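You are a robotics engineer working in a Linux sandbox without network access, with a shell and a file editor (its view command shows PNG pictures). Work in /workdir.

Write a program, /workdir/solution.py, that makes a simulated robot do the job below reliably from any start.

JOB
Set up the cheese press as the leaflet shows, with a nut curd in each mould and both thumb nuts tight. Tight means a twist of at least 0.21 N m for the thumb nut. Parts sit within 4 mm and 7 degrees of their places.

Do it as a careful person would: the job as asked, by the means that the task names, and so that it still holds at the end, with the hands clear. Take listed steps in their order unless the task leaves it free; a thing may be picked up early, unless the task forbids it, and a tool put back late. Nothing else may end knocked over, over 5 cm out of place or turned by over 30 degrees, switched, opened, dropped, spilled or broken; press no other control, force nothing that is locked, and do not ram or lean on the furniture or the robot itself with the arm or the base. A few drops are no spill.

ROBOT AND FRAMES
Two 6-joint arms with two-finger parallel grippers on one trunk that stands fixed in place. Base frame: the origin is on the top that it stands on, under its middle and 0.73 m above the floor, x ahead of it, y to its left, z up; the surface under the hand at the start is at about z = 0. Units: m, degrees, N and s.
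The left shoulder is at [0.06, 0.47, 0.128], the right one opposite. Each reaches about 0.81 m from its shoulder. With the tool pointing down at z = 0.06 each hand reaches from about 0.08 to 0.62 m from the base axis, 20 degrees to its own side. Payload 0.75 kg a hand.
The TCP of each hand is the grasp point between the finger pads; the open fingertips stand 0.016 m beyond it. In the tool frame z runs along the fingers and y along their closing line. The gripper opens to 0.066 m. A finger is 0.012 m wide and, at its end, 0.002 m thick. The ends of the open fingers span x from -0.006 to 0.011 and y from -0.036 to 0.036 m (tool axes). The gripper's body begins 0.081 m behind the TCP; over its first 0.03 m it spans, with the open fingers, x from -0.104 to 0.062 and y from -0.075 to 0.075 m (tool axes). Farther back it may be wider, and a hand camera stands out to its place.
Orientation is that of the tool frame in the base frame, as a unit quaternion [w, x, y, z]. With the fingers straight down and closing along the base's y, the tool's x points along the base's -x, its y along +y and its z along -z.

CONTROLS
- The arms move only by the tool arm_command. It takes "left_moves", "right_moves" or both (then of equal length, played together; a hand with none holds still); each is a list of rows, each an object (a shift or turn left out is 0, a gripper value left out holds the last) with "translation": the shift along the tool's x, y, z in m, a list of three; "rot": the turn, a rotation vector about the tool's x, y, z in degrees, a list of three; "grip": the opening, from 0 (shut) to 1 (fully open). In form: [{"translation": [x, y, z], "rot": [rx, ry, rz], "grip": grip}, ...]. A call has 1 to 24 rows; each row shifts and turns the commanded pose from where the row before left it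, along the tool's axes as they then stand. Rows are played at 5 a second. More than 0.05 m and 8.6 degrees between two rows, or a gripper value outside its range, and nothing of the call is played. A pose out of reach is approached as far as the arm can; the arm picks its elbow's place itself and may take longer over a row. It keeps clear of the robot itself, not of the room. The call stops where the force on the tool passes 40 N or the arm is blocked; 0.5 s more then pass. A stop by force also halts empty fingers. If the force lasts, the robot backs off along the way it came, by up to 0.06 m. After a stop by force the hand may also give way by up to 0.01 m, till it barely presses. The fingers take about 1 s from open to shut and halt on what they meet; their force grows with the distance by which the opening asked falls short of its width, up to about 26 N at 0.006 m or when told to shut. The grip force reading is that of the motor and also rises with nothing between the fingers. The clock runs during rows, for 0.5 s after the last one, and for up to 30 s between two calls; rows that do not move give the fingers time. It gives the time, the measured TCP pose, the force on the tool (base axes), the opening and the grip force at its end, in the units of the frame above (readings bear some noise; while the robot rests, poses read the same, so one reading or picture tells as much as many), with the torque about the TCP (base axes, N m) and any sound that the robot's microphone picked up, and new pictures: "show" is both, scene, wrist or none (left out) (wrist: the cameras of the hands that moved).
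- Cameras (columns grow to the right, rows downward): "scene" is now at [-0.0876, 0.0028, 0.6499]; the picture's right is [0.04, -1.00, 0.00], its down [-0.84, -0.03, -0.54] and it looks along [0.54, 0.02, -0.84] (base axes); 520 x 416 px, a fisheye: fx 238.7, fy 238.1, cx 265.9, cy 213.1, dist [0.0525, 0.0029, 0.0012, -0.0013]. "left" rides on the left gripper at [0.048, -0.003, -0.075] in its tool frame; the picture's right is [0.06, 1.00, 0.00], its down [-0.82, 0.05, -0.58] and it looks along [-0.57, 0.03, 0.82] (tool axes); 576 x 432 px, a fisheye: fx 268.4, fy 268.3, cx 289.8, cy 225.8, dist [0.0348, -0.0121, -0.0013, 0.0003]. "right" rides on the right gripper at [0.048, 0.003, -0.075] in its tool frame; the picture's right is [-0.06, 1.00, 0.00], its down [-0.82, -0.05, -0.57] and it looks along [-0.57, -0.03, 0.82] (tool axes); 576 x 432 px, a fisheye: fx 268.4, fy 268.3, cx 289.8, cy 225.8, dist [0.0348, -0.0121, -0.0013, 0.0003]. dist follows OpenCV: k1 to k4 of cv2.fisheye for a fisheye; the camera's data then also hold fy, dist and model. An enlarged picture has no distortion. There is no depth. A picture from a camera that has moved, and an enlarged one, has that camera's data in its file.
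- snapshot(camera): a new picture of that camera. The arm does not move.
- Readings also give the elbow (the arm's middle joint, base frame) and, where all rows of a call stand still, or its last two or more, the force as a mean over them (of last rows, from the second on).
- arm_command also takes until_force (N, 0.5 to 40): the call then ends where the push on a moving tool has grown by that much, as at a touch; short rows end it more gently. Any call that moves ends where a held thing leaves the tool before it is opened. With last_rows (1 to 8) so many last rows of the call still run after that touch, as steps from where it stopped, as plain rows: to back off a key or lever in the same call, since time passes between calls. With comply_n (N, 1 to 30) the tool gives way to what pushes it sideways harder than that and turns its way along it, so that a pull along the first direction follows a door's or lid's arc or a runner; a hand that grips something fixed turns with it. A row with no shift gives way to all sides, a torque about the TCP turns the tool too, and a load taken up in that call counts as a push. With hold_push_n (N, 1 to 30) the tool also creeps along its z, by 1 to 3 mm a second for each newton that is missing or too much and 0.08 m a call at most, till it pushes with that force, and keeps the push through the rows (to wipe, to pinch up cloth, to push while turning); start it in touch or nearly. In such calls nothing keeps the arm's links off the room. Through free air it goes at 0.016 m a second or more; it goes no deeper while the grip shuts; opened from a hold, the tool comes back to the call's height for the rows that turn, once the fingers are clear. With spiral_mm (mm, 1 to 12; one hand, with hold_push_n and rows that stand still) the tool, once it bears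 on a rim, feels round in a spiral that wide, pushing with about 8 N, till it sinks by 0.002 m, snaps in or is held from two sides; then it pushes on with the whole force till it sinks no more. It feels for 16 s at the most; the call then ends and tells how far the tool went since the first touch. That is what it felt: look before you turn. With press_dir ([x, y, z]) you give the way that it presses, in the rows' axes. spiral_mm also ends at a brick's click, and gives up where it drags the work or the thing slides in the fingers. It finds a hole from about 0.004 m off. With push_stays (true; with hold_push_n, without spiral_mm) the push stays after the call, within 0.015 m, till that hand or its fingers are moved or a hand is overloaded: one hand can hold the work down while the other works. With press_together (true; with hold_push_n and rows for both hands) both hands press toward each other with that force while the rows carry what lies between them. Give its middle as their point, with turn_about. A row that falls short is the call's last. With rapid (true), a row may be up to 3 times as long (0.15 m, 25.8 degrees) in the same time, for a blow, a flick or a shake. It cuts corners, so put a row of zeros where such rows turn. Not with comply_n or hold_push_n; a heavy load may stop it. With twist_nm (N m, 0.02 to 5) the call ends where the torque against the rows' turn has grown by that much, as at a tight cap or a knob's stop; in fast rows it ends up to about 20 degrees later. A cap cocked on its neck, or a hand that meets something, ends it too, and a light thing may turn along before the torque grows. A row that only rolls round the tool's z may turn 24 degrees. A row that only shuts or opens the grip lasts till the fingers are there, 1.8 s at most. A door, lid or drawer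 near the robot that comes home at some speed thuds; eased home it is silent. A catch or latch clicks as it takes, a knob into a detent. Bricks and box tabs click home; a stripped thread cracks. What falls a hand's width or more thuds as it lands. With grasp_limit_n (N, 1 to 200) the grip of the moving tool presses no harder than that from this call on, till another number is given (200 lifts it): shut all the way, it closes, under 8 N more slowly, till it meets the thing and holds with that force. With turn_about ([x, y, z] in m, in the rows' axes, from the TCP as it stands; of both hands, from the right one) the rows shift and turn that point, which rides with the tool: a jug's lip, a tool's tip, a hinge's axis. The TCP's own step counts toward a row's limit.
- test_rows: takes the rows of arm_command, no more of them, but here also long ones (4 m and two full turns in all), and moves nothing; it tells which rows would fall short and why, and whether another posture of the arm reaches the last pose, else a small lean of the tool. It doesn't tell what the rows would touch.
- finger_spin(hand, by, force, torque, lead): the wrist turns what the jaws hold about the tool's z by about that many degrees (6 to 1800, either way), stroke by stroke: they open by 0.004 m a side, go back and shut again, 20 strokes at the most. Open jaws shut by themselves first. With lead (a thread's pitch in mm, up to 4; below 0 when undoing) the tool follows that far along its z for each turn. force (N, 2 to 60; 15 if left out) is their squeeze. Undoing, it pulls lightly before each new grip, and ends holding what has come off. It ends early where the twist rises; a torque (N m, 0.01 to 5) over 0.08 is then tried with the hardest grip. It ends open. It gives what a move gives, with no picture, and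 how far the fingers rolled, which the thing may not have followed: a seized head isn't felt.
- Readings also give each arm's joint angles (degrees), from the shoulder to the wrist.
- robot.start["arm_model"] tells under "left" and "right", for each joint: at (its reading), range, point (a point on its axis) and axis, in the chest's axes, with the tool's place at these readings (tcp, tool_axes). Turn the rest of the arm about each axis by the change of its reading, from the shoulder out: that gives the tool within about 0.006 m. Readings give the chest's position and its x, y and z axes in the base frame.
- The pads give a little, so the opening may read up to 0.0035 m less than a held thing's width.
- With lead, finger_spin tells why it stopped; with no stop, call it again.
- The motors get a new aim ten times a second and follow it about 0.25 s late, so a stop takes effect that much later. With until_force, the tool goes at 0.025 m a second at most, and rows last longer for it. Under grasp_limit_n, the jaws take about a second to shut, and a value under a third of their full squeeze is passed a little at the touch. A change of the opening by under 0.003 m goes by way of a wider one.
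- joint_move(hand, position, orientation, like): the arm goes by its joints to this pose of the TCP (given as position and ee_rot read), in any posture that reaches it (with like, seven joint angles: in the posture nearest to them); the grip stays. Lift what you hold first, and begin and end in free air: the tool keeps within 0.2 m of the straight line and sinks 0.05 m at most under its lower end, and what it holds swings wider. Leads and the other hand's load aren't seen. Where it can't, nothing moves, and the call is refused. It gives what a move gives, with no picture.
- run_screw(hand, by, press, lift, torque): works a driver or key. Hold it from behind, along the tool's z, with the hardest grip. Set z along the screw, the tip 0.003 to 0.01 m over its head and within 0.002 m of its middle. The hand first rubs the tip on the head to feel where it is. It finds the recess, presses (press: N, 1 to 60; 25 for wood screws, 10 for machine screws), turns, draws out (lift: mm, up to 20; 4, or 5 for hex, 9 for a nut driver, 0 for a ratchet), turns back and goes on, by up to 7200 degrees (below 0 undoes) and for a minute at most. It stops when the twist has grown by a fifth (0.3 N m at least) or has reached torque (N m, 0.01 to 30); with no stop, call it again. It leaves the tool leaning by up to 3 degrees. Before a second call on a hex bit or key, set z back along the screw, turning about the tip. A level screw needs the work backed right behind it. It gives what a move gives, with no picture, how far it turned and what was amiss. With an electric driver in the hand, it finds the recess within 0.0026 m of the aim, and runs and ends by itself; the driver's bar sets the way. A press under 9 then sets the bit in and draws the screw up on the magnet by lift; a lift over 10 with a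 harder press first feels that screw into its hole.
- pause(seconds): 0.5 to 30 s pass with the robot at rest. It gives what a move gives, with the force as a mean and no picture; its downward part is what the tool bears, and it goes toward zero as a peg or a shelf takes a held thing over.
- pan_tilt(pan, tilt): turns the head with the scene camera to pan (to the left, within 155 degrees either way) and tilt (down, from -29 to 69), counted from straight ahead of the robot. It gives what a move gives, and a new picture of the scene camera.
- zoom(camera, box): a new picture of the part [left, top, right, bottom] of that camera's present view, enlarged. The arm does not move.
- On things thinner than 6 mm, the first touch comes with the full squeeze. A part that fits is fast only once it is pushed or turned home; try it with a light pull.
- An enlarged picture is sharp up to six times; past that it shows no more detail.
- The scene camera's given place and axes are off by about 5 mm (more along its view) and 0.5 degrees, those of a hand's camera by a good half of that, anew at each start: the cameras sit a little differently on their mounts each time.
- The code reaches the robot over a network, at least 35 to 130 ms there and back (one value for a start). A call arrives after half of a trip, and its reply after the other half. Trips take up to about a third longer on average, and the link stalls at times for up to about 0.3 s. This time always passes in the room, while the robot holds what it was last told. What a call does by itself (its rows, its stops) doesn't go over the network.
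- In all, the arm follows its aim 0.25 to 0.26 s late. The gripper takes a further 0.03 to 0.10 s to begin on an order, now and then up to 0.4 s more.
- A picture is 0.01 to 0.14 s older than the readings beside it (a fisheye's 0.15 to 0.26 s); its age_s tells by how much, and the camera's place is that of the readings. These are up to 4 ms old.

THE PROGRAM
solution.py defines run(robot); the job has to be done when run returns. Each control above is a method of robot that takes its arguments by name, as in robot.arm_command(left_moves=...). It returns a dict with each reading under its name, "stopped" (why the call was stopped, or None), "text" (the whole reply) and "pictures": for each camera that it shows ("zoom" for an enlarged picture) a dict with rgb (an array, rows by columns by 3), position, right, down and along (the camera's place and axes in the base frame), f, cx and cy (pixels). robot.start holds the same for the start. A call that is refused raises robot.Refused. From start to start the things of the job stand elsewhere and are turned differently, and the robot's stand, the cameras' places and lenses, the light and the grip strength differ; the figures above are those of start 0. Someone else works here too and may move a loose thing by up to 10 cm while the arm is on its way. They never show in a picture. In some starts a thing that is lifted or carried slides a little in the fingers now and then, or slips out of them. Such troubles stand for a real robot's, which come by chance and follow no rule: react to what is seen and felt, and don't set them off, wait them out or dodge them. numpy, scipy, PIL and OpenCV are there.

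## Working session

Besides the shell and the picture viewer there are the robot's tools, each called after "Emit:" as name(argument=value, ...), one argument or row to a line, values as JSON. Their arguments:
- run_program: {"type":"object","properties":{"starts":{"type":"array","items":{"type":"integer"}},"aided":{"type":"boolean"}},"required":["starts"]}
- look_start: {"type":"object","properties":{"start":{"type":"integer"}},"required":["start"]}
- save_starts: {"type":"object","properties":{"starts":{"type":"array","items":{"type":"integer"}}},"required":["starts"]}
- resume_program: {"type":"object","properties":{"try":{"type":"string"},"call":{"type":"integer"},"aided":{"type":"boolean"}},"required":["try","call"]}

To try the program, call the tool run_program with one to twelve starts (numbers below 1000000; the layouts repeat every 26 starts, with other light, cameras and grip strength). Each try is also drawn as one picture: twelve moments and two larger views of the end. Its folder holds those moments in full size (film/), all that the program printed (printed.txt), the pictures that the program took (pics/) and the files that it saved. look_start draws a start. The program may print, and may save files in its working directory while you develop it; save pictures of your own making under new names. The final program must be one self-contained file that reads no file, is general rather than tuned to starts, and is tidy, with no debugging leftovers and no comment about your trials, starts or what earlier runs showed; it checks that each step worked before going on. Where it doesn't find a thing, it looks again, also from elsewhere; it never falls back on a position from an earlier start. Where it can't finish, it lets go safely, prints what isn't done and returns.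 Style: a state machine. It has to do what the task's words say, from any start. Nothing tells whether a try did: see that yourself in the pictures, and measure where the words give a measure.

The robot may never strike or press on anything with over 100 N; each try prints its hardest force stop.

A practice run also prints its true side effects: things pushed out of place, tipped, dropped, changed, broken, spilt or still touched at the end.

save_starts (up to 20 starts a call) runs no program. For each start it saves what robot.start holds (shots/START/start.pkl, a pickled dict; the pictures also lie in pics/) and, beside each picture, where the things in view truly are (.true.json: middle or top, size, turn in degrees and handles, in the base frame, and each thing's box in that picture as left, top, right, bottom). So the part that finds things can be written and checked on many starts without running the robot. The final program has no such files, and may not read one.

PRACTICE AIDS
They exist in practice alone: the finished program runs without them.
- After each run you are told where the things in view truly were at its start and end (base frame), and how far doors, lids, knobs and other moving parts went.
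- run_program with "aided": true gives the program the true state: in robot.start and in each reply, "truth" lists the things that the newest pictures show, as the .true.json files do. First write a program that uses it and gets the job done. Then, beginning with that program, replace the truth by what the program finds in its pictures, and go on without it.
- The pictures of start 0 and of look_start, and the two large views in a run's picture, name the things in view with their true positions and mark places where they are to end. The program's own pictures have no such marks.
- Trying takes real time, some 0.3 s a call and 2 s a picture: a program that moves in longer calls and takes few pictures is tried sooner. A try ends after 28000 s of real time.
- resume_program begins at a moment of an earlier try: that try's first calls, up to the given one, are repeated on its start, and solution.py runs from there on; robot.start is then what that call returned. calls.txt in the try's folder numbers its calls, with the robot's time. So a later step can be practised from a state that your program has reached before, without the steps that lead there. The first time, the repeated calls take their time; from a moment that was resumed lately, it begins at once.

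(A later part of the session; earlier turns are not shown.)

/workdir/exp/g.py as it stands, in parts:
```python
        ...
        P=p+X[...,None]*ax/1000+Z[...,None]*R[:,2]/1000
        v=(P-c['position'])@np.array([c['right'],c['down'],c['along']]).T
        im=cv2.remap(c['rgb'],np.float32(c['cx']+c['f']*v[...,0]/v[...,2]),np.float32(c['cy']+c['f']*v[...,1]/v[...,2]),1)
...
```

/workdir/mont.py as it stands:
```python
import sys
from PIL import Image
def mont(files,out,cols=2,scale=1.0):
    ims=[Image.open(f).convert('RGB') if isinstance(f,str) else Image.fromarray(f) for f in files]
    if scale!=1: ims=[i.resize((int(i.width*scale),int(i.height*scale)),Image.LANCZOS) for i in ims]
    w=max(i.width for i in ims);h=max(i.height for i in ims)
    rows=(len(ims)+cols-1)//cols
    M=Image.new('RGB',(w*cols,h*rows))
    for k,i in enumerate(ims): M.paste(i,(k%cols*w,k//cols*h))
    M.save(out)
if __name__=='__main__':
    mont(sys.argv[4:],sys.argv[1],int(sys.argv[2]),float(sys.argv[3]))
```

View /workdir/v/a.png

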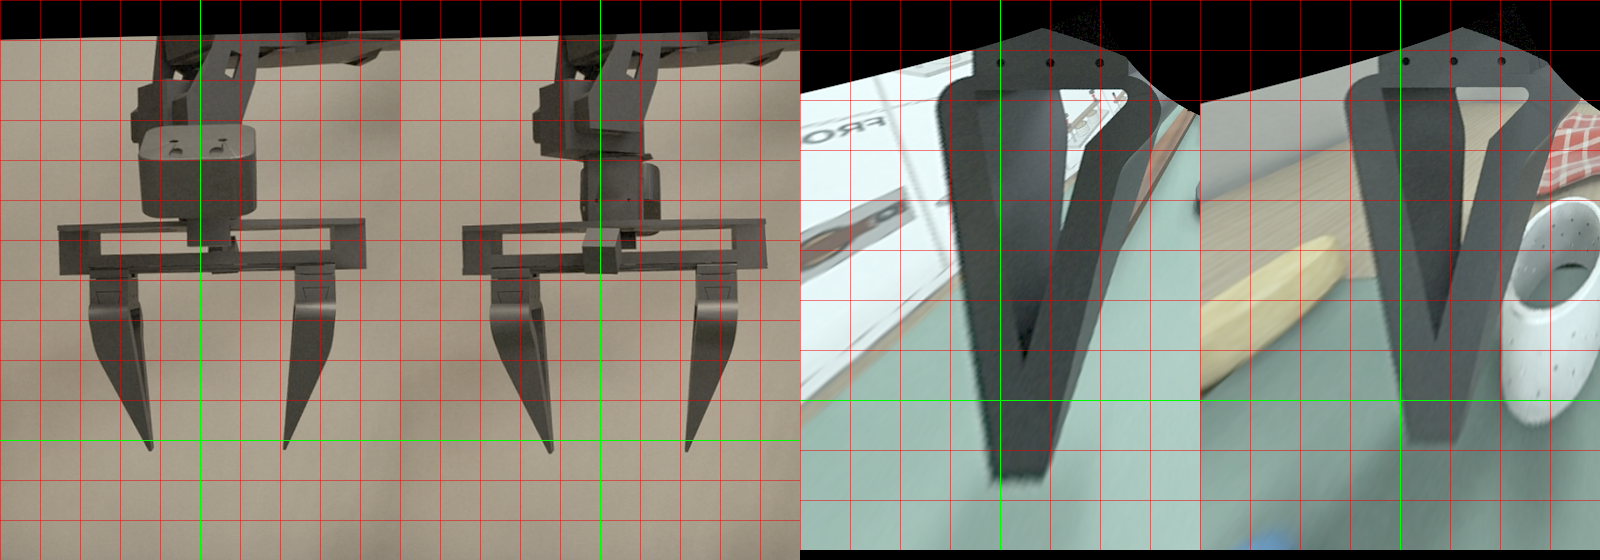

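```bash
cd /workdir; mkdir -p src; cat > src/1_geometry.py <<'E'
"""Sets up the nut cheese press: discs, moulds, curds, followers, cross bar, springs, thumb nuts.

The scene camera maps the table. The arms' readings are some degrees off, so each picture of a
hand's camera is fitted to that map, which tells where the hand truly is, and the part between the
fingers is measured in the same way. A state machine (class Job) takes the parts in the leaflet's
order and checks each step. Lengths are in m, angles in degrees, poses are 4 x 4 matrices.
"""
import itertools

import cv2
import numpy as np
from scipy import ndimage
from scipy.spatial.transform import Rotation

MM = 0.001
X, Y, Z = np.eye(3)


# ---------------------------------------------------------------- geometry

def norm(v):
    return np.linalg.norm(v, axis=-1)


def unit(v):
    v = np.asarray(v, float)
    return v / np.maximum(norm(v), 1e-12)[..., None]


def wrap(angle):
    return (angle + 180.0) % 360.0 - 180.0


def heading(v):
    return np.degrees(np.arctan2(v[1], v[0]))


def angle_between(a, b):
    return np.degrees(np.arctan2(norm(np.cross(a, b)), np.dot(a, b)))


def turn(vector):
    """The rotation matrix of a rotation vector."""
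    return cv2.Rodrigues(np.radians(np.asarray(vector, float)))[0]


def turn_vector(matrix):
    return Rotation.from_matrix(matrix[:3, :3]).as_rotvec(degrees=True)


def swing(a, b):
    """The shortest rotation that takes direction a to direction b."""
    axis = np.cross(unit(a), unit(b))
    return turn(unit(axis if norm(axis) > 1e-9 else np.cross(a, [0.6, 0.8, 0])) * angle_between(a, b))


def frame(rotation=np.eye(3), place=(0, 0, 0)):
    pose = np.eye(4)
    pose[:3, :3], pose[:3, 3] = rotation, place
    return pose


def shifted(pose, by):
    return frame(pose[:3, :3], pose[:3, 3] + by)


def about(rotation, pivot):
    return frame(rotation, pivot - rotation @ pivot)


def inverse(pose):
    return frame(pose[:3, :3].T, -pose[:3, :3].T @ pose[:3, 3])


def moved(pose, points):
    return np.asarray(points) @ pose[:3, :3].T + pose[:3, 3]


def ring(count):
    angles = np.arange(count) * 2 * np.pi / count
    return np.stack([np.cos(angles), np.sin(angles), 0 * angles], 1)


def ramp(value, zero, one):
    return np.clip((value - zero) / (one - zero), 0, 1)


# ---------------------------------------------------------------- shapes
# A shape gives its visible edges as rows of point, step along the edge and outward direction
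# (zero at a crease), tells which sight lines it blocks, and has points on its skin.

def line_edge(a, b, outward):
    count = max(2, int(norm(b - a) / (2 * MM)))
    points = a + (np.arange(count)[:, None] + 0.5) / count * (b - a)
    return np.hstack([points, np.tile(np.r_[(b - a) / count, outward], (count, 1))])


def slab(start, step, low, high):
    """The stretch of start + t * step that lies between low and high."""
    step = np.where(np.abs(step) < 1e-12, 1e-12, step)
    a, b = (low - start) / step, (high - start) / step
    return np.minimum(a, b), np.maximum(a, b)


class Tube:
    """An upright cylinder with a bore and bevelled ends; its measures are given in mm."""

    def __init__(self, radius, low, high, bore=0, bevels=(0, 0), x=0, outside=True):
        self.radius, self.low, self.high, self.bore = radius * MM, low * MM, high * MM, bore * MM
        self.bevels, self.centre, self.outside = np.array(bevels) * MM, X * x * MM, outside

    def corners(self):
        """Radius, height, the normals (radial, up) of the faces that meet, and if it is a crease."""
        for radius, side in [(self.radius, 1)] * self.outside + [(self.bore, -1)] * (self.bore > 0):
            for height, up, bevel in zip((self.low, self.high), (-1, 1), self.bevels):
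                if bevel:
                    yield radius, height - up * bevel, (side, 0), (side, up), up > 0
                    yield radius - side * bevel, height, (side, up), (0, up), False
                else:
                    yield radius, height, (side, 0), (0, up), True

    def edges(self, eye):
        eye = eye - self.centre
        radial = ring(64)
        rows = []
        for radius, height, first, second, crease in self.corners():
            points = radius * radial + height * Z
            normals = [n[0] * radial + n[1] * Z for n in (first, second)]
            facing = [((eye - points) * n).sum(1) > 0 for n in normals]
            outline = facing[0] ^ facing[1]
            step = np.cross(Z, radial) * radius * 2 * np.pi / len(radial)
            row = np.hstack([points, step, sum(normals) * outline[:, None]])
            rows.append(row[outline | (facing[0] & crease)])
        if self.outside and norm(eye[:2]) > self.radius:
            spread = np.degrees(np.arccos(self.radius / norm(eye[:2])))
            for side in (-1, 1):
                out = turn(Z * (heading(eye) + side * spread))[:, 0]
                rows.append(line_edge(self.radius * out + (self.low + self.bevels[0]) * Z,
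                                      self.radius * out + (self.high - self.bevels[1]) * Z, out))
        return np.vstack(rows) + np.r_[self.centre, np.zeros(6)]

    def blocks(self, eye, points):
        start, step = eye - self.centre, points - eye
        a, b = (step[:, :2] ** 2).sum(1) + 1e-15, step[:, :2] @ start[:2]

        def within(radius):
            root = np.sqrt(np.maximum(b * b - a * (start[:2] @ start[:2] - radius ** 2), 0))
            return (-b - root) / a, (-b + root) / a

        skin = 0.15 * MM
        enter, leave = slab(start[2], step[:, 2], self.low + self.bevels[0] + skin,
                            self.high - self.bevels[1] - skin)
        outer = within(self.radius - skin)
        enter = np.maximum(np.maximum(enter, outer[0]), 0)
        leave = np.minimum(np.minimum(leave, outer[1]), 1)
        inner = within(self.bore + skin)
        return (enter < leave) & ~((inner[0] <= enter) & (leave <= inner[1]))

    def skin(self):
        levels = np.linspace(self.low, self.high, 2 + int((self.high - self.low) / (10 * MM)))
        rim = self.radius * ring(16 if self.radius > 10 * MM else 6)
        return np.vstack([self.centre + rim + level * Z for level in levels])


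class Block:
    """A box that stands on z = 0, seen by the edges of its top; its measures are given in mm."""

    def __init__(self, length, width, height, rounding=0):
        self.half = np.array([length, width, 0]) * MM / 2
        self.height, self.rounding = height * MM, rounding * MM

    def edges(self, eye):
        rows = []
        for out in (X, Y, -X, -Y):
            along = np.cross(Z, out)
            along = along * (abs(along @ self.half) - 2 * self.rounding)
            middle = out * self.half + self.height * Z - 0.3 * self.rounding * (out + Z)
            rows.append(line_edge(middle - along, middle + along, out * ((eye - middle) @ out < 0)))
        return np.vstack(rows)

    def blocks(self, eye, points):
        skin = 0.3 * self.rounding + 0.15 * MM
        enter, leave = slab(eye, points - eye, skin - self.half, self.half + self.height * Z - skin)
        return np.maximum(enter.max(1), 0) < np.minimum(leave.min(1), 1)

    def skin(self):
        spans = [np.linspace(-h, h, 2 + int(h / (6 * MM))) for h in self.half[:2]]
        return np.array([(x, y, self.height) for x in spans[0] for y in spans[1]])


class Wires:
    """Fixed straight edges, each as start, end and outward direction."""

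    def __init__(self, lines):
        self.rows = np.vstack([line_edge(*line) for line in lines])

    def edges(self, eye):
        return self.rows

    def blocks(self, eye, points):
        return np.zeros(len(points), bool)


E
cat > src/2_parts.py <<'E'
# ---------------------------------------------------------------- the parts

PLATE, PIN_X, ROD_X, ROD_TOP = 12, 42, 105, 146  # measures of the press base, mm
BOARD_TOP = 10 * MM

SHAPES = {
    "board": [Block(720, 320, 10, rounding=2)],
    "base": [Block(250, 90, PLATE, rounding=1)]
    + [Tube(4, PLATE, PLATE + 9, bevels=(0, 1.3), x=side * PIN_X) for side in (-1, 1)]
    + [Tube(4, PLATE, ROD_TOP, bevels=(0, 1.2), x=side * ROD_X) for side in (-1, 1)],
    "disc": [Tube(24, 0, 10, bore=4.7, bevels=(1, 1))],
    "mould": [Tube(29, 0, 50, bore=25, bevels=(1, 1))],
    "curd": [Tube(23, 0, 28, bevels=(2, 2))],
    "follower": [Tube(24, 0, 10, bevels=(1, 0)), Tube(11, 10, 36, bevels=(0, 0.8))],
    "bar": [Block(240, 30, 12, rounding=0.5)]
    + [Tube(12, 0, 12, bore=5, x=side * ROD_X, outside=False) for side in (-1, 1)],
    "spring": [Tube(8.8, 0, 24, bore=6.2, bevels=(1, 1))],
    "nut": [Tube(15.4, 0, 16, bore=4.5, bevels=(1, 1))],
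}


class Thing:
    """A part and its pose; the origin is the middle of its underside, z is its axis."""

    def __init__(self, kind, pose, shapes=None):
        self.kind, self.pose, self.shapes = kind, pose, shapes or SHAPES[kind]

    @property
    def foot(self):
        return self.pose[:3, 3]

    @property
    def axis(self):
        return self.pose[:3, 2]

    @property
    def height(self):
        return max(s.high if isinstance(s, Tube) else s.height for s in self.shapes)

    @property
    def middle(self):
        return self.foot + self.axis * self.height / 2

    def at(self, pose):
        return Thing(self.kind, pose, self.shapes)

    def skin(self):
        return moved(self.pose, np.vstack([shape.skin() for shape in self.shapes]))

    def edges(self, eye):
        rows = np.vstack([shape.edges(moved(inverse(self.pose), eye)) for shape in self.shapes])
        rows = (rows.reshape(-1, 3) @ self.pose[:3, :3].T).reshape(-1, 9)
        return rows + np.r_[self.foot, np.zeros(6)]

    def blocks(self, eye, points):
        back = inverse(self.pose)
        eye, points = moved(back, eye), moved(back, points)
        return np.any([shape.blocks(eye, points) for shape in self.shapes], axis=0)


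E
cat > src/3_vision.py <<'E'
# ---------------------------------------------------------------- pictures

def tone(kind, colours):
    return None


class View:
    """A picture with the lens and the pose of its camera; `usable` masks the pixels to trust."""

    def __init__(self, picture):
        self.image = np.float32(picture["rgb"])
        axes = np.array([picture["right"], picture["down"], picture["along"]]).T
        self.pose = frame(Rotation.from_matrix(axes).as_matrix(), picture["position"])
        self.focal = np.array([picture["f"], picture.get("fy", picture["f"])])
        self.centre = np.array([picture["cx"], picture["cy"]])
        self.size = np.array(self.image.shape[1::-1])
        self.usable = np.ones(self.image.shape[:2], np.uint8)
        self.angles = np.radians(np.linspace(0, 85, 851))
        self.radii = np.tan(self.angles)
        if picture.get("model") == "fisheye":
            self.radii = self.angles * np.polyval([*picture["dist"][::-1], 1], self.angles ** 2)
            rows, columns = np.indices(self.usable.shape)
            self.usable[np.hypot(columns - self.centre[0], rows - self.centre[1]) > 0.48 * self.size[0]] = 0

    @property
    def eye(self):
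        return self.pose[:3, 3]

    def project(self, points):
        local = moved(inverse(self.pose), points)
        radius = np.interp(np.arctan2(norm(local[..., :2]), local[..., 2]), self.angles, self.radii)
        return self.centre + self.focal * unit(local[..., :2]) * radius[..., None]

    def rays(self, pixels):
        flat = (np.asarray(pixels) - self.centre) / self.focal
        angle = np.interp(norm(flat), self.radii, self.angles)[..., None]
        return np.concatenate([unit(flat) * np.sin(angle), np.cos(angle)], -1) @ self.pose[:3, :3].T

    def on_level(self, pixels, height):
        rays = self.rays(pixels)
        return self.eye + rays * ((height - self.eye[2]) / np.minimum(rays[..., 2:], -1e-3))

    def shows(self, pixels):
        inside = np.all((pixels > 2) & (pixels < self.size - 3), axis=-1)
        index = np.int32(np.clip(pixels + 0.5, 0, self.size - 1))
        return inside & (self.usable[index[..., 1], index[..., 0]] > 0)

    def colours(self, pixels):
        pixels = np.float32(pixels)
        return cv2.remap(self.image, pixels, None, cv2.INTER_LINEAR, borderMode=cv2.BORDER_REPLICATE)


# ---------------------------------------------------------------- fitting shapes to pictures

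class Probes:
    """Points on the visible edges of things, each with the picture's edges found across it."""

    PEAKS = 5

    def __init__(self, view, things, others, pivot, spread, spacing):
        edges = [thing.edges(view.eye) for thing in things]
        owner = np.concatenate([np.full(len(e), i) for i, e in enumerate(edges)])
        edges = np.vstack(edges)
        pixels = view.project(edges[:, :3])
        along = view.project(edges[:, :3] + edges[:, 3:6] / 2) - view.project(edges[:, :3] - edges[:, 3:6] / 2)
        keep = view.shows(pixels)
        keep &= np.diff(np.cumsum(norm(along) * keep) // spacing, prepend=0) > 0
        for thing in [*things, *others]:
            keep[keep] = ~thing.blocks(view.eye, edges[keep, :3])
        edges, pixels, along = edges[keep], pixels[keep], unit(along[keep])
        points = edges[:, :3]
        normals = along[:, ::-1] * [1, -1]
        slope = np.stack([((view.project(points + axis * 1e-4) - pixels) * normals).sum(1) / 1e-4
                          for axis in (X, Y, Z)], 1)
        sign = np.where((slope * edges[:, 6:]).sum(1) < 0, -1, 1)[:, None]
        slope = slope * sign
        self.view, self.points, self.pixels, self.normals, self.owner = view, points, pixels, normals * sign, owner[keep]
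        self.outline = norm(edges[:, 6:]) > 0
        self.slopes = np.hstack([slope, np.radians(np.cross(points - pivot, slope))]) @ spread
        self.offsets = self.strengths = np.zeros((0, self.PEAKS))
        if len(points):
            self.search(view, things, along)

    def search(self, view, things, along):
        reach = int(np.clip(3 * np.percentile(norm(self.slopes), 80) + 4, 7, 60))
        steps = np.arange(-reach, reach + 1.0)
        lines = self.pixels[:, None] + steps[:, None] * self.normals[:, None]
        colours = np.mean([view.colours(lines + s * along[:, None]) for s in (-1.5, 0, 1.5)], axis=0)
        mean = ndimage.gaussian_filter1d(colours, 1.0, axis=1)
        change = ndimage.gaussian_filter1d(colours, 0.8, axis=1, order=1)
        shade = (change * unit(mean + 1)).sum(2)
        hue = np.sqrt(np.maximum((change ** 2).sum(2) - shade ** 2, 0))
        contrast = np.hypot(shade, 3 * hue)
        left, middle, right = contrast[:, :-2], contrast[:, 1:-1], contrast[:, 2:]
        sharp = (contrast - 0.7 * ndimage.grey_opening(contrast, size=(1, 7))) / (norm(mean) + 40)
        strength = (sharp ** 2 / (sharp ** 2 + 0.025 ** 2) * view.shows(lines))[:, 1:-1]
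        strength *= (middle > left) & (middle >= right)
        for index, thing in enumerate(things):
            rows = (self.owner == index) & self.outline
            likeness = tone(thing.kind, mean[rows])
            if likeness is not None:
                likeness = np.pad(likeness, ((0, 0), (2, 2)), mode="edge")
                strength[rows] *= 0.25 + 0.75 * ramp(likeness[:, :-6] - likeness[:, 6:], 0, 0.6)
        offset = steps[1:-1] + 0.5 * (left - right) / np.minimum(left - 2 * middle + right, -1e-6)
        best = np.argsort(-strength, axis=1)[:, :self.PEAKS]
        self.offsets = np.clip(np.take_along_axis(offset, best, 1), -99, 99)
        self.strengths = np.take_along_axis(strength, best, 1)


def leeway(shift, tilt, axes=np.eye(3)):
    """How far a pose may be off: shifts (mm) along and turns about the given axes."""
    sizes = np.r_[np.ones(3) * shift * MM, np.ones(3) * tilt]
    return np.kron(np.eye(2), axes[:3, :3]) * sizes


class Fit:
    """The rigid motion that lays the edges of `things` onto those in the views.

    `spread` (see leeway) says how far they may be off, turning about `pivot`; `others` may hide
    them. `support` is the share of their edges that was found, `doubt` what is left of the spread.
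    """

    def __init__(self, views, things, spread, pivot, others=(), starts=40, spacing=5):
        random = np.random.default_rng(0)
        state = np.zeros(6)
        for share, count in ((1, starts), (0.25, starts // 4), (0.05, 1)):
            motion = self.motion_of(spread @ state, pivot)
            placed = [thing.at(motion @ thing.pose) for thing in things]
            self.probes = [Probes(v, placed, others, moved(motion, pivot), spread * share, spacing) for v in views]
            slopes, offsets, strengths = (np.vstack([getattr(p, name) for p in self.probes])
                                          for name in ("slopes", "offsets", "strengths"))
            self.count = len(slopes)
            if self.count < 8:
                self.motion, self.support, self.doubt, self.strain = np.eye(4), 0.0, norm(spread), 0.0
                return
            trials = random.normal(size=(max(count, 1), 6)) * share
            trials[0] = 0
            step, found, stiffness = self.settle(slopes / share, offsets, strengths, state, trials,
                                                 max(1.5, 0.6 * np.median(norm(slopes))))
            state = state + step
        self.step = step / share
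        self.motion = self.motion_of(spread @ state, pivot)
        self.found = found
        self.support = float(found.mean())
        self.doubt = np.sqrt(np.diag(spread @ np.linalg.inv(stiffness) @ spread.T))
        self.strain = float(norm(state))

    @staticmethod
    def motion_of(change, pivot):
        return shifted(about(turn(change[3:]), pivot), change[:3])

    @staticmethod
    def settle(slopes, offsets, strengths, state, trials, widest):
        """Draws each trial toward the nearest edges, ever more narrowly, and keeps the best."""
        products = (slopes[:, :, None] * slopes[:, None]).reshape(-1, 36)
        for width in [*np.geomspace(widest, 0.7, 8), 0.7, 0.7]:
            gaps = offsets - (trials @ slopes.T)[..., None]
            near = strengths * np.exp(-0.5 * np.minimum((gaps / width) ** 2, 50))
            pull = near / (near.sum(2, keepdims=True) + 0.2) / (2 * width ** 2)
            stiffness = (pull.sum(2) @ products).reshape(-1, 6, 6) + np.eye(6)
            force = (pull * gaps).sum(2) @ slopes - state - trials
            trials = trials + np.linalg.solve(stiffness, force[..., None])[..., 0]
        found = (strengths * np.exp(-0.5 * np.minimum(gaps ** 2, 50))).max(2)
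        best = np.argmax(found.sum(1) - ((state + trials) ** 2).sum(1))
        return trials[best], found[best], stiffness[best]


E
cat > dev.py <<'E'
import pickle,glob,time,sys,os
for _f in sorted(glob.glob('/workdir/src/[1-9]_*.py')): exec(compile(open(_f).read(),_f,'exec'))
from mont import mont
np.set_printoptions(precision=2,suppress=True,linewidth=200)
def rpose(r,h):
    q=r[h+'_ee_rot']; return frame(Rotation.from_quat(q[1:]+q[:1]).as_matrix(),r[h+'_position'])
def draw(view,things,scale=2,fit=None,others=(),gamma=.8):
    im=cv2.resize(np.uint8(255*(np.clip(view.image,0,255)/255)**gamma),None,fx=scale,fy=scale,interpolation=cv2.INTER_CUBIC)
    if not things: return im
    p=Probes(view,things,others,np.zeros(3),leeway(.01,.001),4)
    if not len(p.points): return im
    f=(p.strengths*np.exp(-.5*p.offsets**2)).max(1)
    for u,g in zip(p.pixels,f):
        cv2.circle(im,tuple(np.int32(((u+.5)*scale-.5)*16)),16 if scale>1 else 10,(0,255,0) if g>.4 else (255,0,0),-1,cv2.LINE_AA,4)
    return im
def truth_things(T):
    out=[]
    bd=[t for t in T if 'board' in t['name']]
    for t in T:
        k=t['name'].split()[-1]
        if k not in SHAPES: continue
        R=turn(Z*t['yaw']); c=np.array(t['centre'])
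        if t['tilt']>3 and bd:
            b=bd[0]; l=turn(Z*b['yaw']).T@(c-b['centre']); i=np.argmax(np.abs(l[:2])-[.36,.16]); o=turn(Z*b['yaw'])[:,i]*np.sign(l[i])
            R=turn(np.cross(Z,o)*t['tilt'])
        th=Thing(k,frame(R)); th.pose[:3,3]=c-R[:,2]*th.height/2; th.t=t; out.append(th)
    return out
E
cat > exp/t1.py <<'E'
exec(open('dev.py').read())
T,L=pickle.load(open('runs/005_start5/log.pkl','rb'))
T=[l for l in L if l[0]=='pic'][0][4]['truth']; W=truth_things(T)
V=[View(l[3]) for l in L if l[0]=='zoom' and l[1]=='scene']
t=time.time(); f=Fit(V,W,leeway(6,.6),V[0].eye,starts=8,spacing=10); print(time.time()-t,f.support,f.count,f.doubt,turn_vector(f.motion),(moved(f.motion,V[0].eye)-V[0].eye)*1000)
for v in V: v.pose=inverse(f.motion)@v.pose
for w in W:
    t=time.time();f=Fit(V,[w],leeway([2,2,1],[1,1,1] if w.kind not in('board','base','bar') else [.3,.3,1]),w.middle,[o for o in W if o is not w],starts=8); m=w.middle; w.pose=f.motion@w.pose
    print(w.kind,round(time.time()-t,2),round(f.support,2),f.count,(w.middle-m)*1000,turn_vector(f.motion))
mont([draw(v,W,2) for v in (V[0],V[1],V[6],V[7])],'v/a.png',2,.9)
E
python3 -c "exec(open('exp/t1.py').read())"
```

```text
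0.5634126663208008 0.5836245469142671 1424 [0.   0.   0.   0.02 0.03 0.01] [0.37 0.25 0.18] [ 3.12  2.43 -0.62]
base 0.16 0.59 746 [2.15 0.21 0.1 ] [-0.16 -0.39 -0.03]
disc 0.07 0.94 84 [0.15 0.27 0.04] [-0.17 -0.06  0.  ]
disc 0.07 0.94 105 [ 0.1  -0.34 -0.1 ] [-0.1 -0.1  0. ]
mould 0.08 0.5 286 [-1.7   0.53 -2.17] [-2.21 -2.59 -0.03]
mould 0.08 0.94 190 [ 0.66 -0.17 -1.28] [-0.08 -0.04 -0.  ]
curd 0.07 0.83 125 [-1.06 -0.31  0.58] [ 0.14 -0.95  0.  ]
curd 0.07 0.82 108 [ 1.29 -0.64 -0.63] [-0.92 -1.58  0.  ]
follower 0.08 0.74 190 [-0.57 -0.24  0.44] [-0.21 -0.81 -0.  ]
follower 0.09 0.69 350 [-0.59  0.46  0.77] [-0.62 -0.48  0.  ]
spring 0.07 0.77 68 [ 0.24  0.02 -0.01] [-0.82 -0.05  0.  ]
spring 0.08 0.69 98 [ 0.06 -0.04 -0.04] [ 0.1   0.47 -0.  ]
bar 0.09 0.93 329 [-0.17 -0.02  0.27] [-0.01 -0.29  0.1 ]
nut 0.07 0.75 47 [ 0.07 -0.09  0.45] [ 0.09 -0.96 -0.  ]
nut 0.08 0.72 105 [-0.24 -0.14  0.85] [-0.98 -1.32 -0.  ]
```

View /workdir/v/a.png

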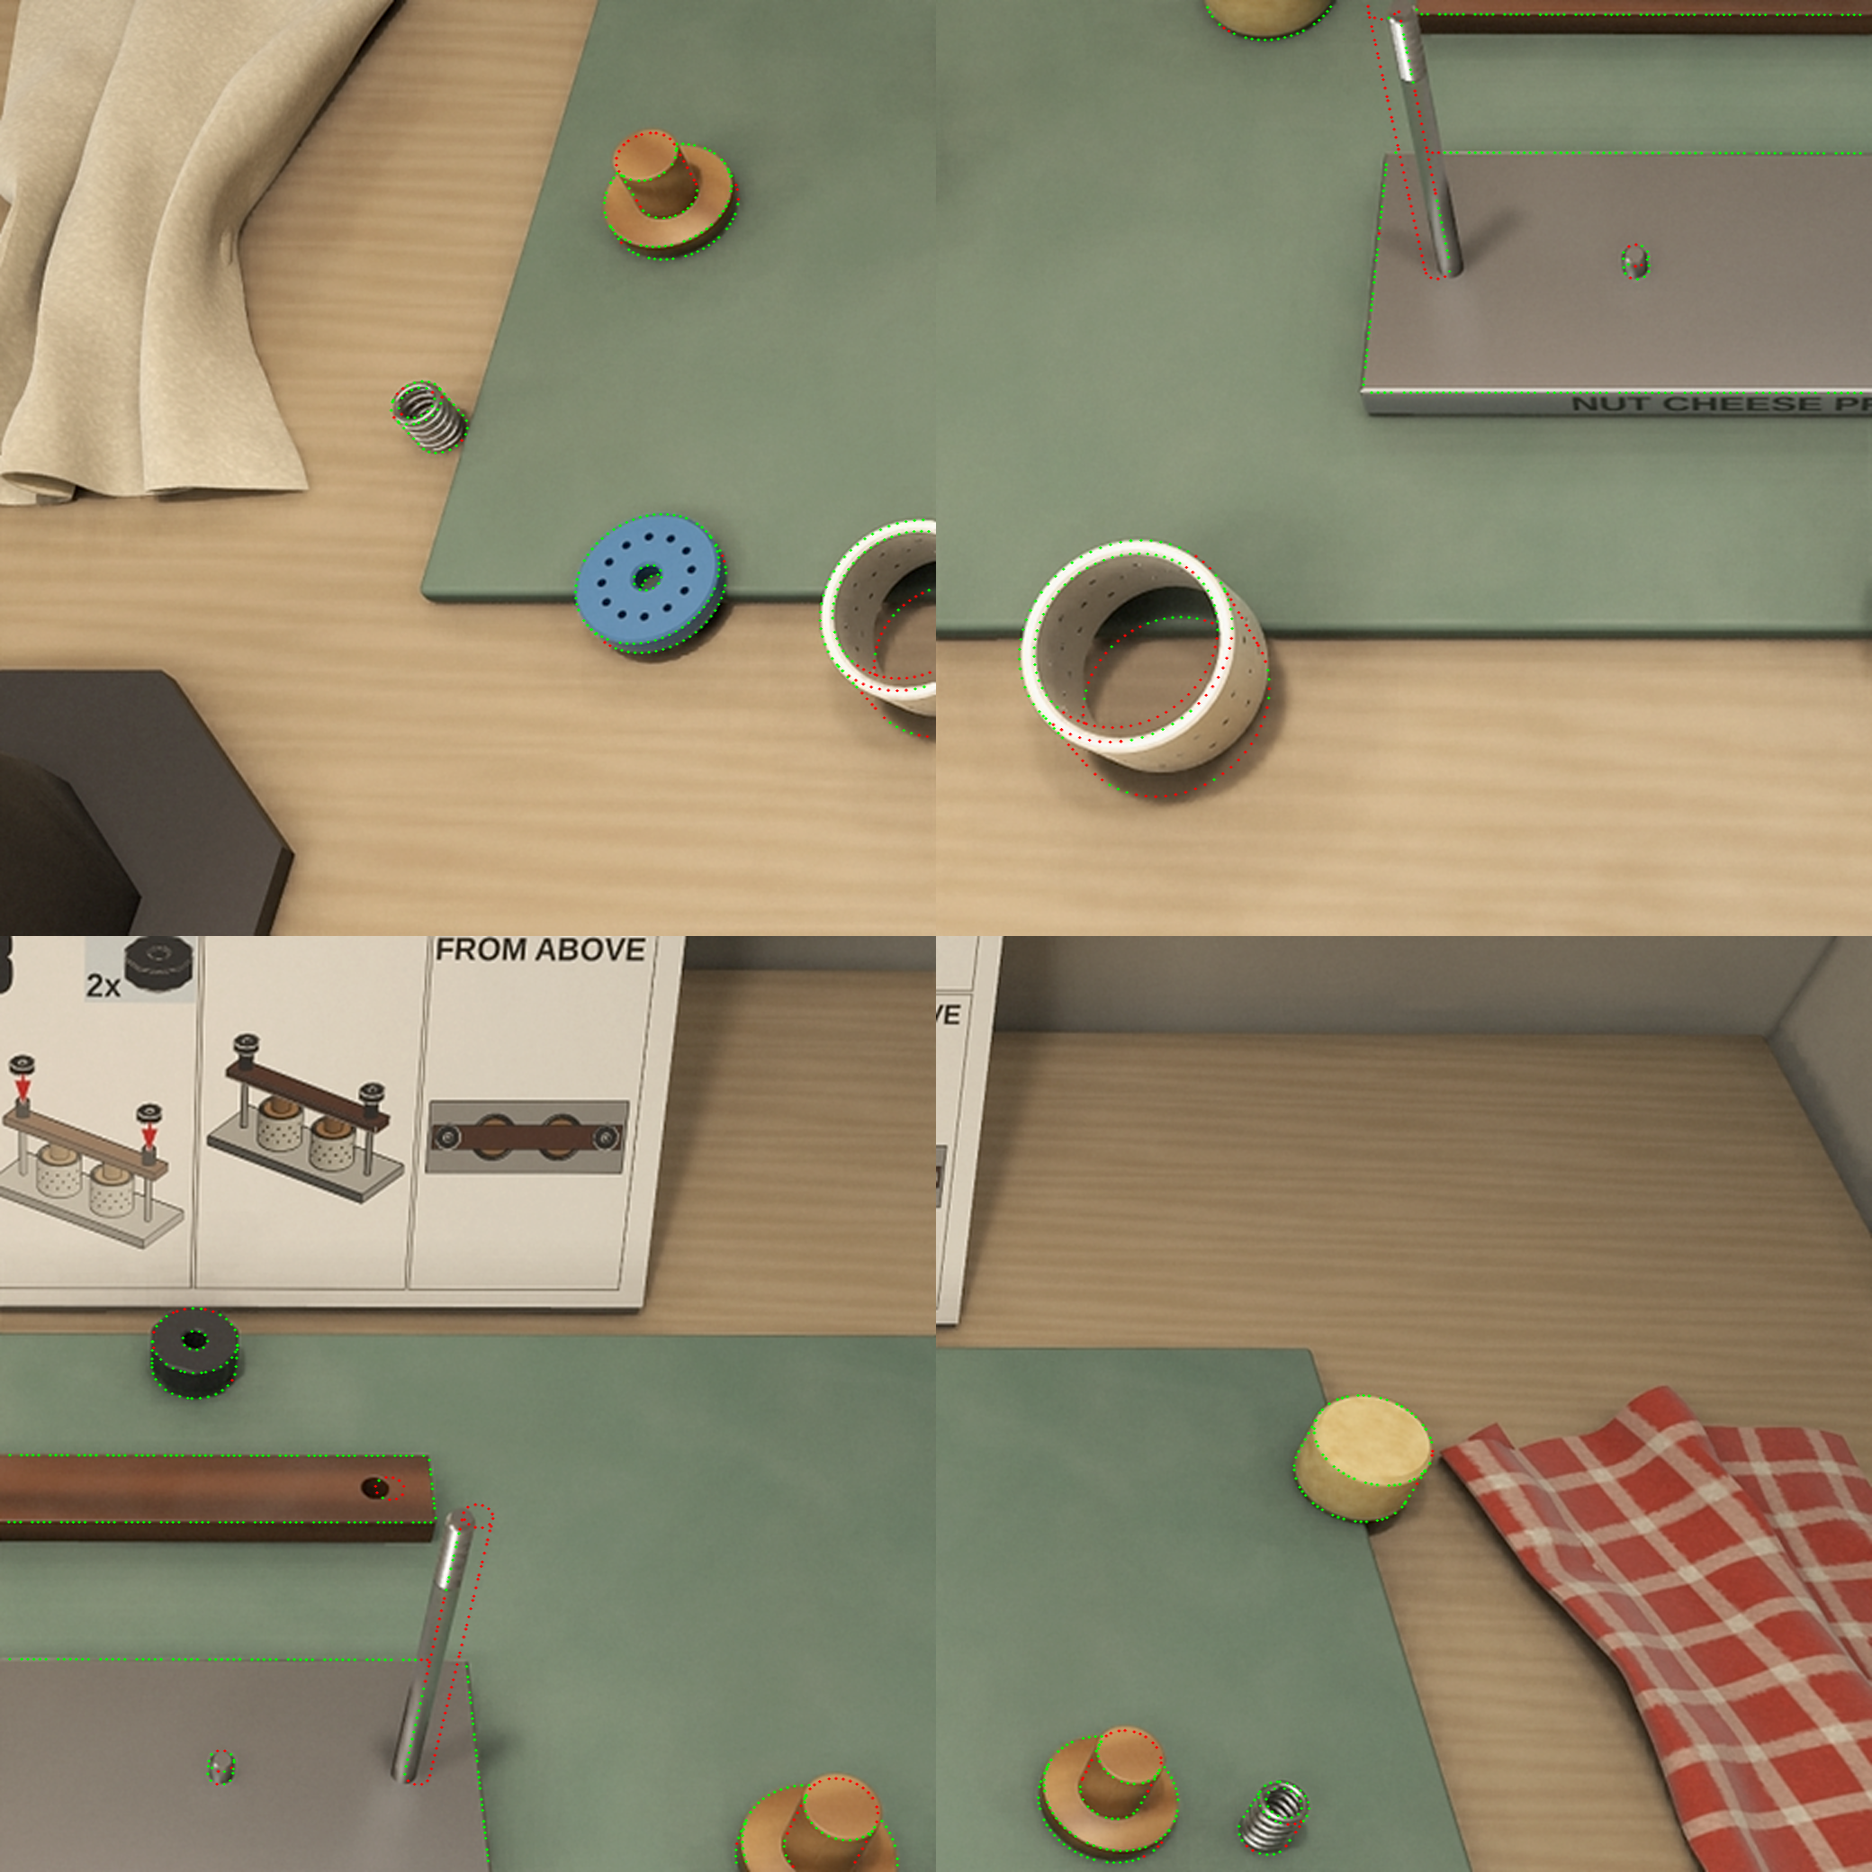

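```bash
cd /workdir; sed -i 's/12, 42, 105, 146/12, 42, 100, 146/; s/Tube(11, 10, 36/Tube(12, 10, 36/' src/2_parts.py
cat > exp/fing.py <<'E'
exec(open('dev.py').read())
from scipy.optimize import least_squares
data=[]
for f in sorted(glob.glob('runs/005_*/log.pkl')):
    T,L=pickle.load(open(f,'rb'))
    for l in L:
        if l[0]=='pic' and l[2] in('finger1','finger0.6','finger0.3'):
            v=View(l[3]); v.pose=inverse(rpose(l[4],l[1]))@v.pose; data.append((f+l[1],v,l[4][l[1]+'_width']))
for s in (1,4,6,8,9,11,12):
    r=pickle.load(open(f'shots/{s}/start.pkl','rb'))
    for h in('left','right'):
        v=View(r['pictures'][h]); v.pose=inverse(rpose(r,h))@v.pose; data.append((f'{s}{h}',v,r[h+'_width']))
keys=sorted({d[0] for d in data})
G=np.array([-2.5,0,-24,5.5, 7.5,2,17,21.])
def lines(G,w):
    out=[]
    for s in(1,-1):
        P=lambda x,y,z:np.array([x*MM,s*(w/2+y*MM),z*MM])
        out+=[(P(G[0],G[1],14),P(G[2],G[3],-50),-X),(P(G[4],G[5],14),P(G[6],G[7],-28),X+s*Y)]
    return out
off={k:np.zeros(3) for k in keys}
for it in range(4):
    obs=[]
    for k,v,w in data:
        for j,ln in enumerate(lines(G,w)):
            th=Thing('f',frame(place=off[k]*MM),[Wires([ln])])
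            # dark to light step
            e=th.edges(v.eye); u=v.project(e[:,:3]); n=unit(v.project(e[:,:3]+e[:,3:6])-u)[:,::-1]*[1,-1]
            n*=np.sign(((v.project(e[:,:3]+e[:,6:]*1e-4)-u)*n).sum(1))[:,None]
            R=[16,10,5,4][it]; st=np.arange(-R,R+.01,.25); c=v.colours(u[:,None]+st[:,None]*n[:,None]).mean(2)
            g=ndimage.gaussian_filter1d(c,3,axis=1,order=1)*(ndimage.minimum_filter1d(c,21,axis=1)<38); b=g.argmax(1); ok=(g.max(1)>2)&(b>0)&(b<len(st)-1)
            obs.append((keys.index(k),v,w,j,v.rays(u[ok]+st[b[ok],None]*n[ok])))
    def res(x):
        r=[]
        for i,v,w,j,rays in obs:
            a,b,_=lines(x[:8],w)[j]; o=x[8+3*i:11+3*i]*MM-v.eye
            r.append(rays@unit(np.cross(a+o,b+o))*268)
        return np.concatenate(r+[x[8:]/2])
    s=least_squares(res,np.r_[G,np.concatenate([off[k] for k in keys])],loss='soft_l1',max_nfev=8)
    G=s.x[:8]; off={k:s.x[8+3*i:11+3*i] for i,k in enumerate(keys)}
    print(G,np.median(np.abs(s.fun)),np.percentile(np.abs(s.fun),90))
O=np.array(list(off.values())); print(O.mean(0),O.std(0)); print(O.T.round(1))
ims=[]
for k,v,w in data[:3]+data[4:7]:
    im=draw(v,[Thing('f',frame(place=off[k]*MM),[Wires(lines(G,w))])],3,gamma=.5)
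    for s in(1,-1):
      for x in (G[0],G[4]): cv2.circle(im,tuple(np.int32(v.project(np.array([x*MM,s*w/2,.016])+off[k]*MM)*3+1)),2,(255,255,0),-1)
    ims.append(im[400:800,520:1220])
mont(ims,'v/a.png',2)
E
python3 -c "exec(open('exp/fing.py').read())"
```

```text
[ -2.54   0.48 -24.97   6.61   9.19   3.19  17.48  21.9 ] 0.5601640300452675 3.274873237789829
[ -2.07   0.34 -25.07   6.7    9.14   3.66  17.44  22.23] 0.3651114486617013 1.2372254474360855
[ -1.99   0.25 -25.22   6.72   9.3    3.6   17.63  21.94] 0.247365748334616 0.7337503624906825
[ -2.03   0.26 -25.14   6.68   9.27   3.75  17.63  21.99] 0.2456431941805142 0.7227792887586229
[ 0.06 -0.73 -0.37] [2.43 1.8  3.  ]
[[ 2.4  1.2 -1.6 -0.3  2.4  1.7  5.2 -2.5 -1.6  2.  -3.1  1.4 -3.4  0.9  3.2 -1.  -0.8 -1.3 -1.7 -0.4  1.5  0.2  4.5 -0.5 -1.3 -5.6]
 [-2.5  0.2  2.3  1.8 -0.2 -2.5  1.1 -0.9 -1.   0.9 -3.2 -1.8 -2.  -1.5 -0.2 -3.2 -1.6  0.3  1.1  1.7  0.1 -0.7 -3.   2.1 -1.9 -4.3]
 [ 2.6 -2.8  0.8  0.1 -2.  -1.4 -3.3 -0.7 -2.7 -1.   0.5  2.5  1.1 -4.4 -7.  -0.   3.6  1.6  2.5 -0.  -5.5  2.9 -5.7  3.8  2.2  2.9]]
```

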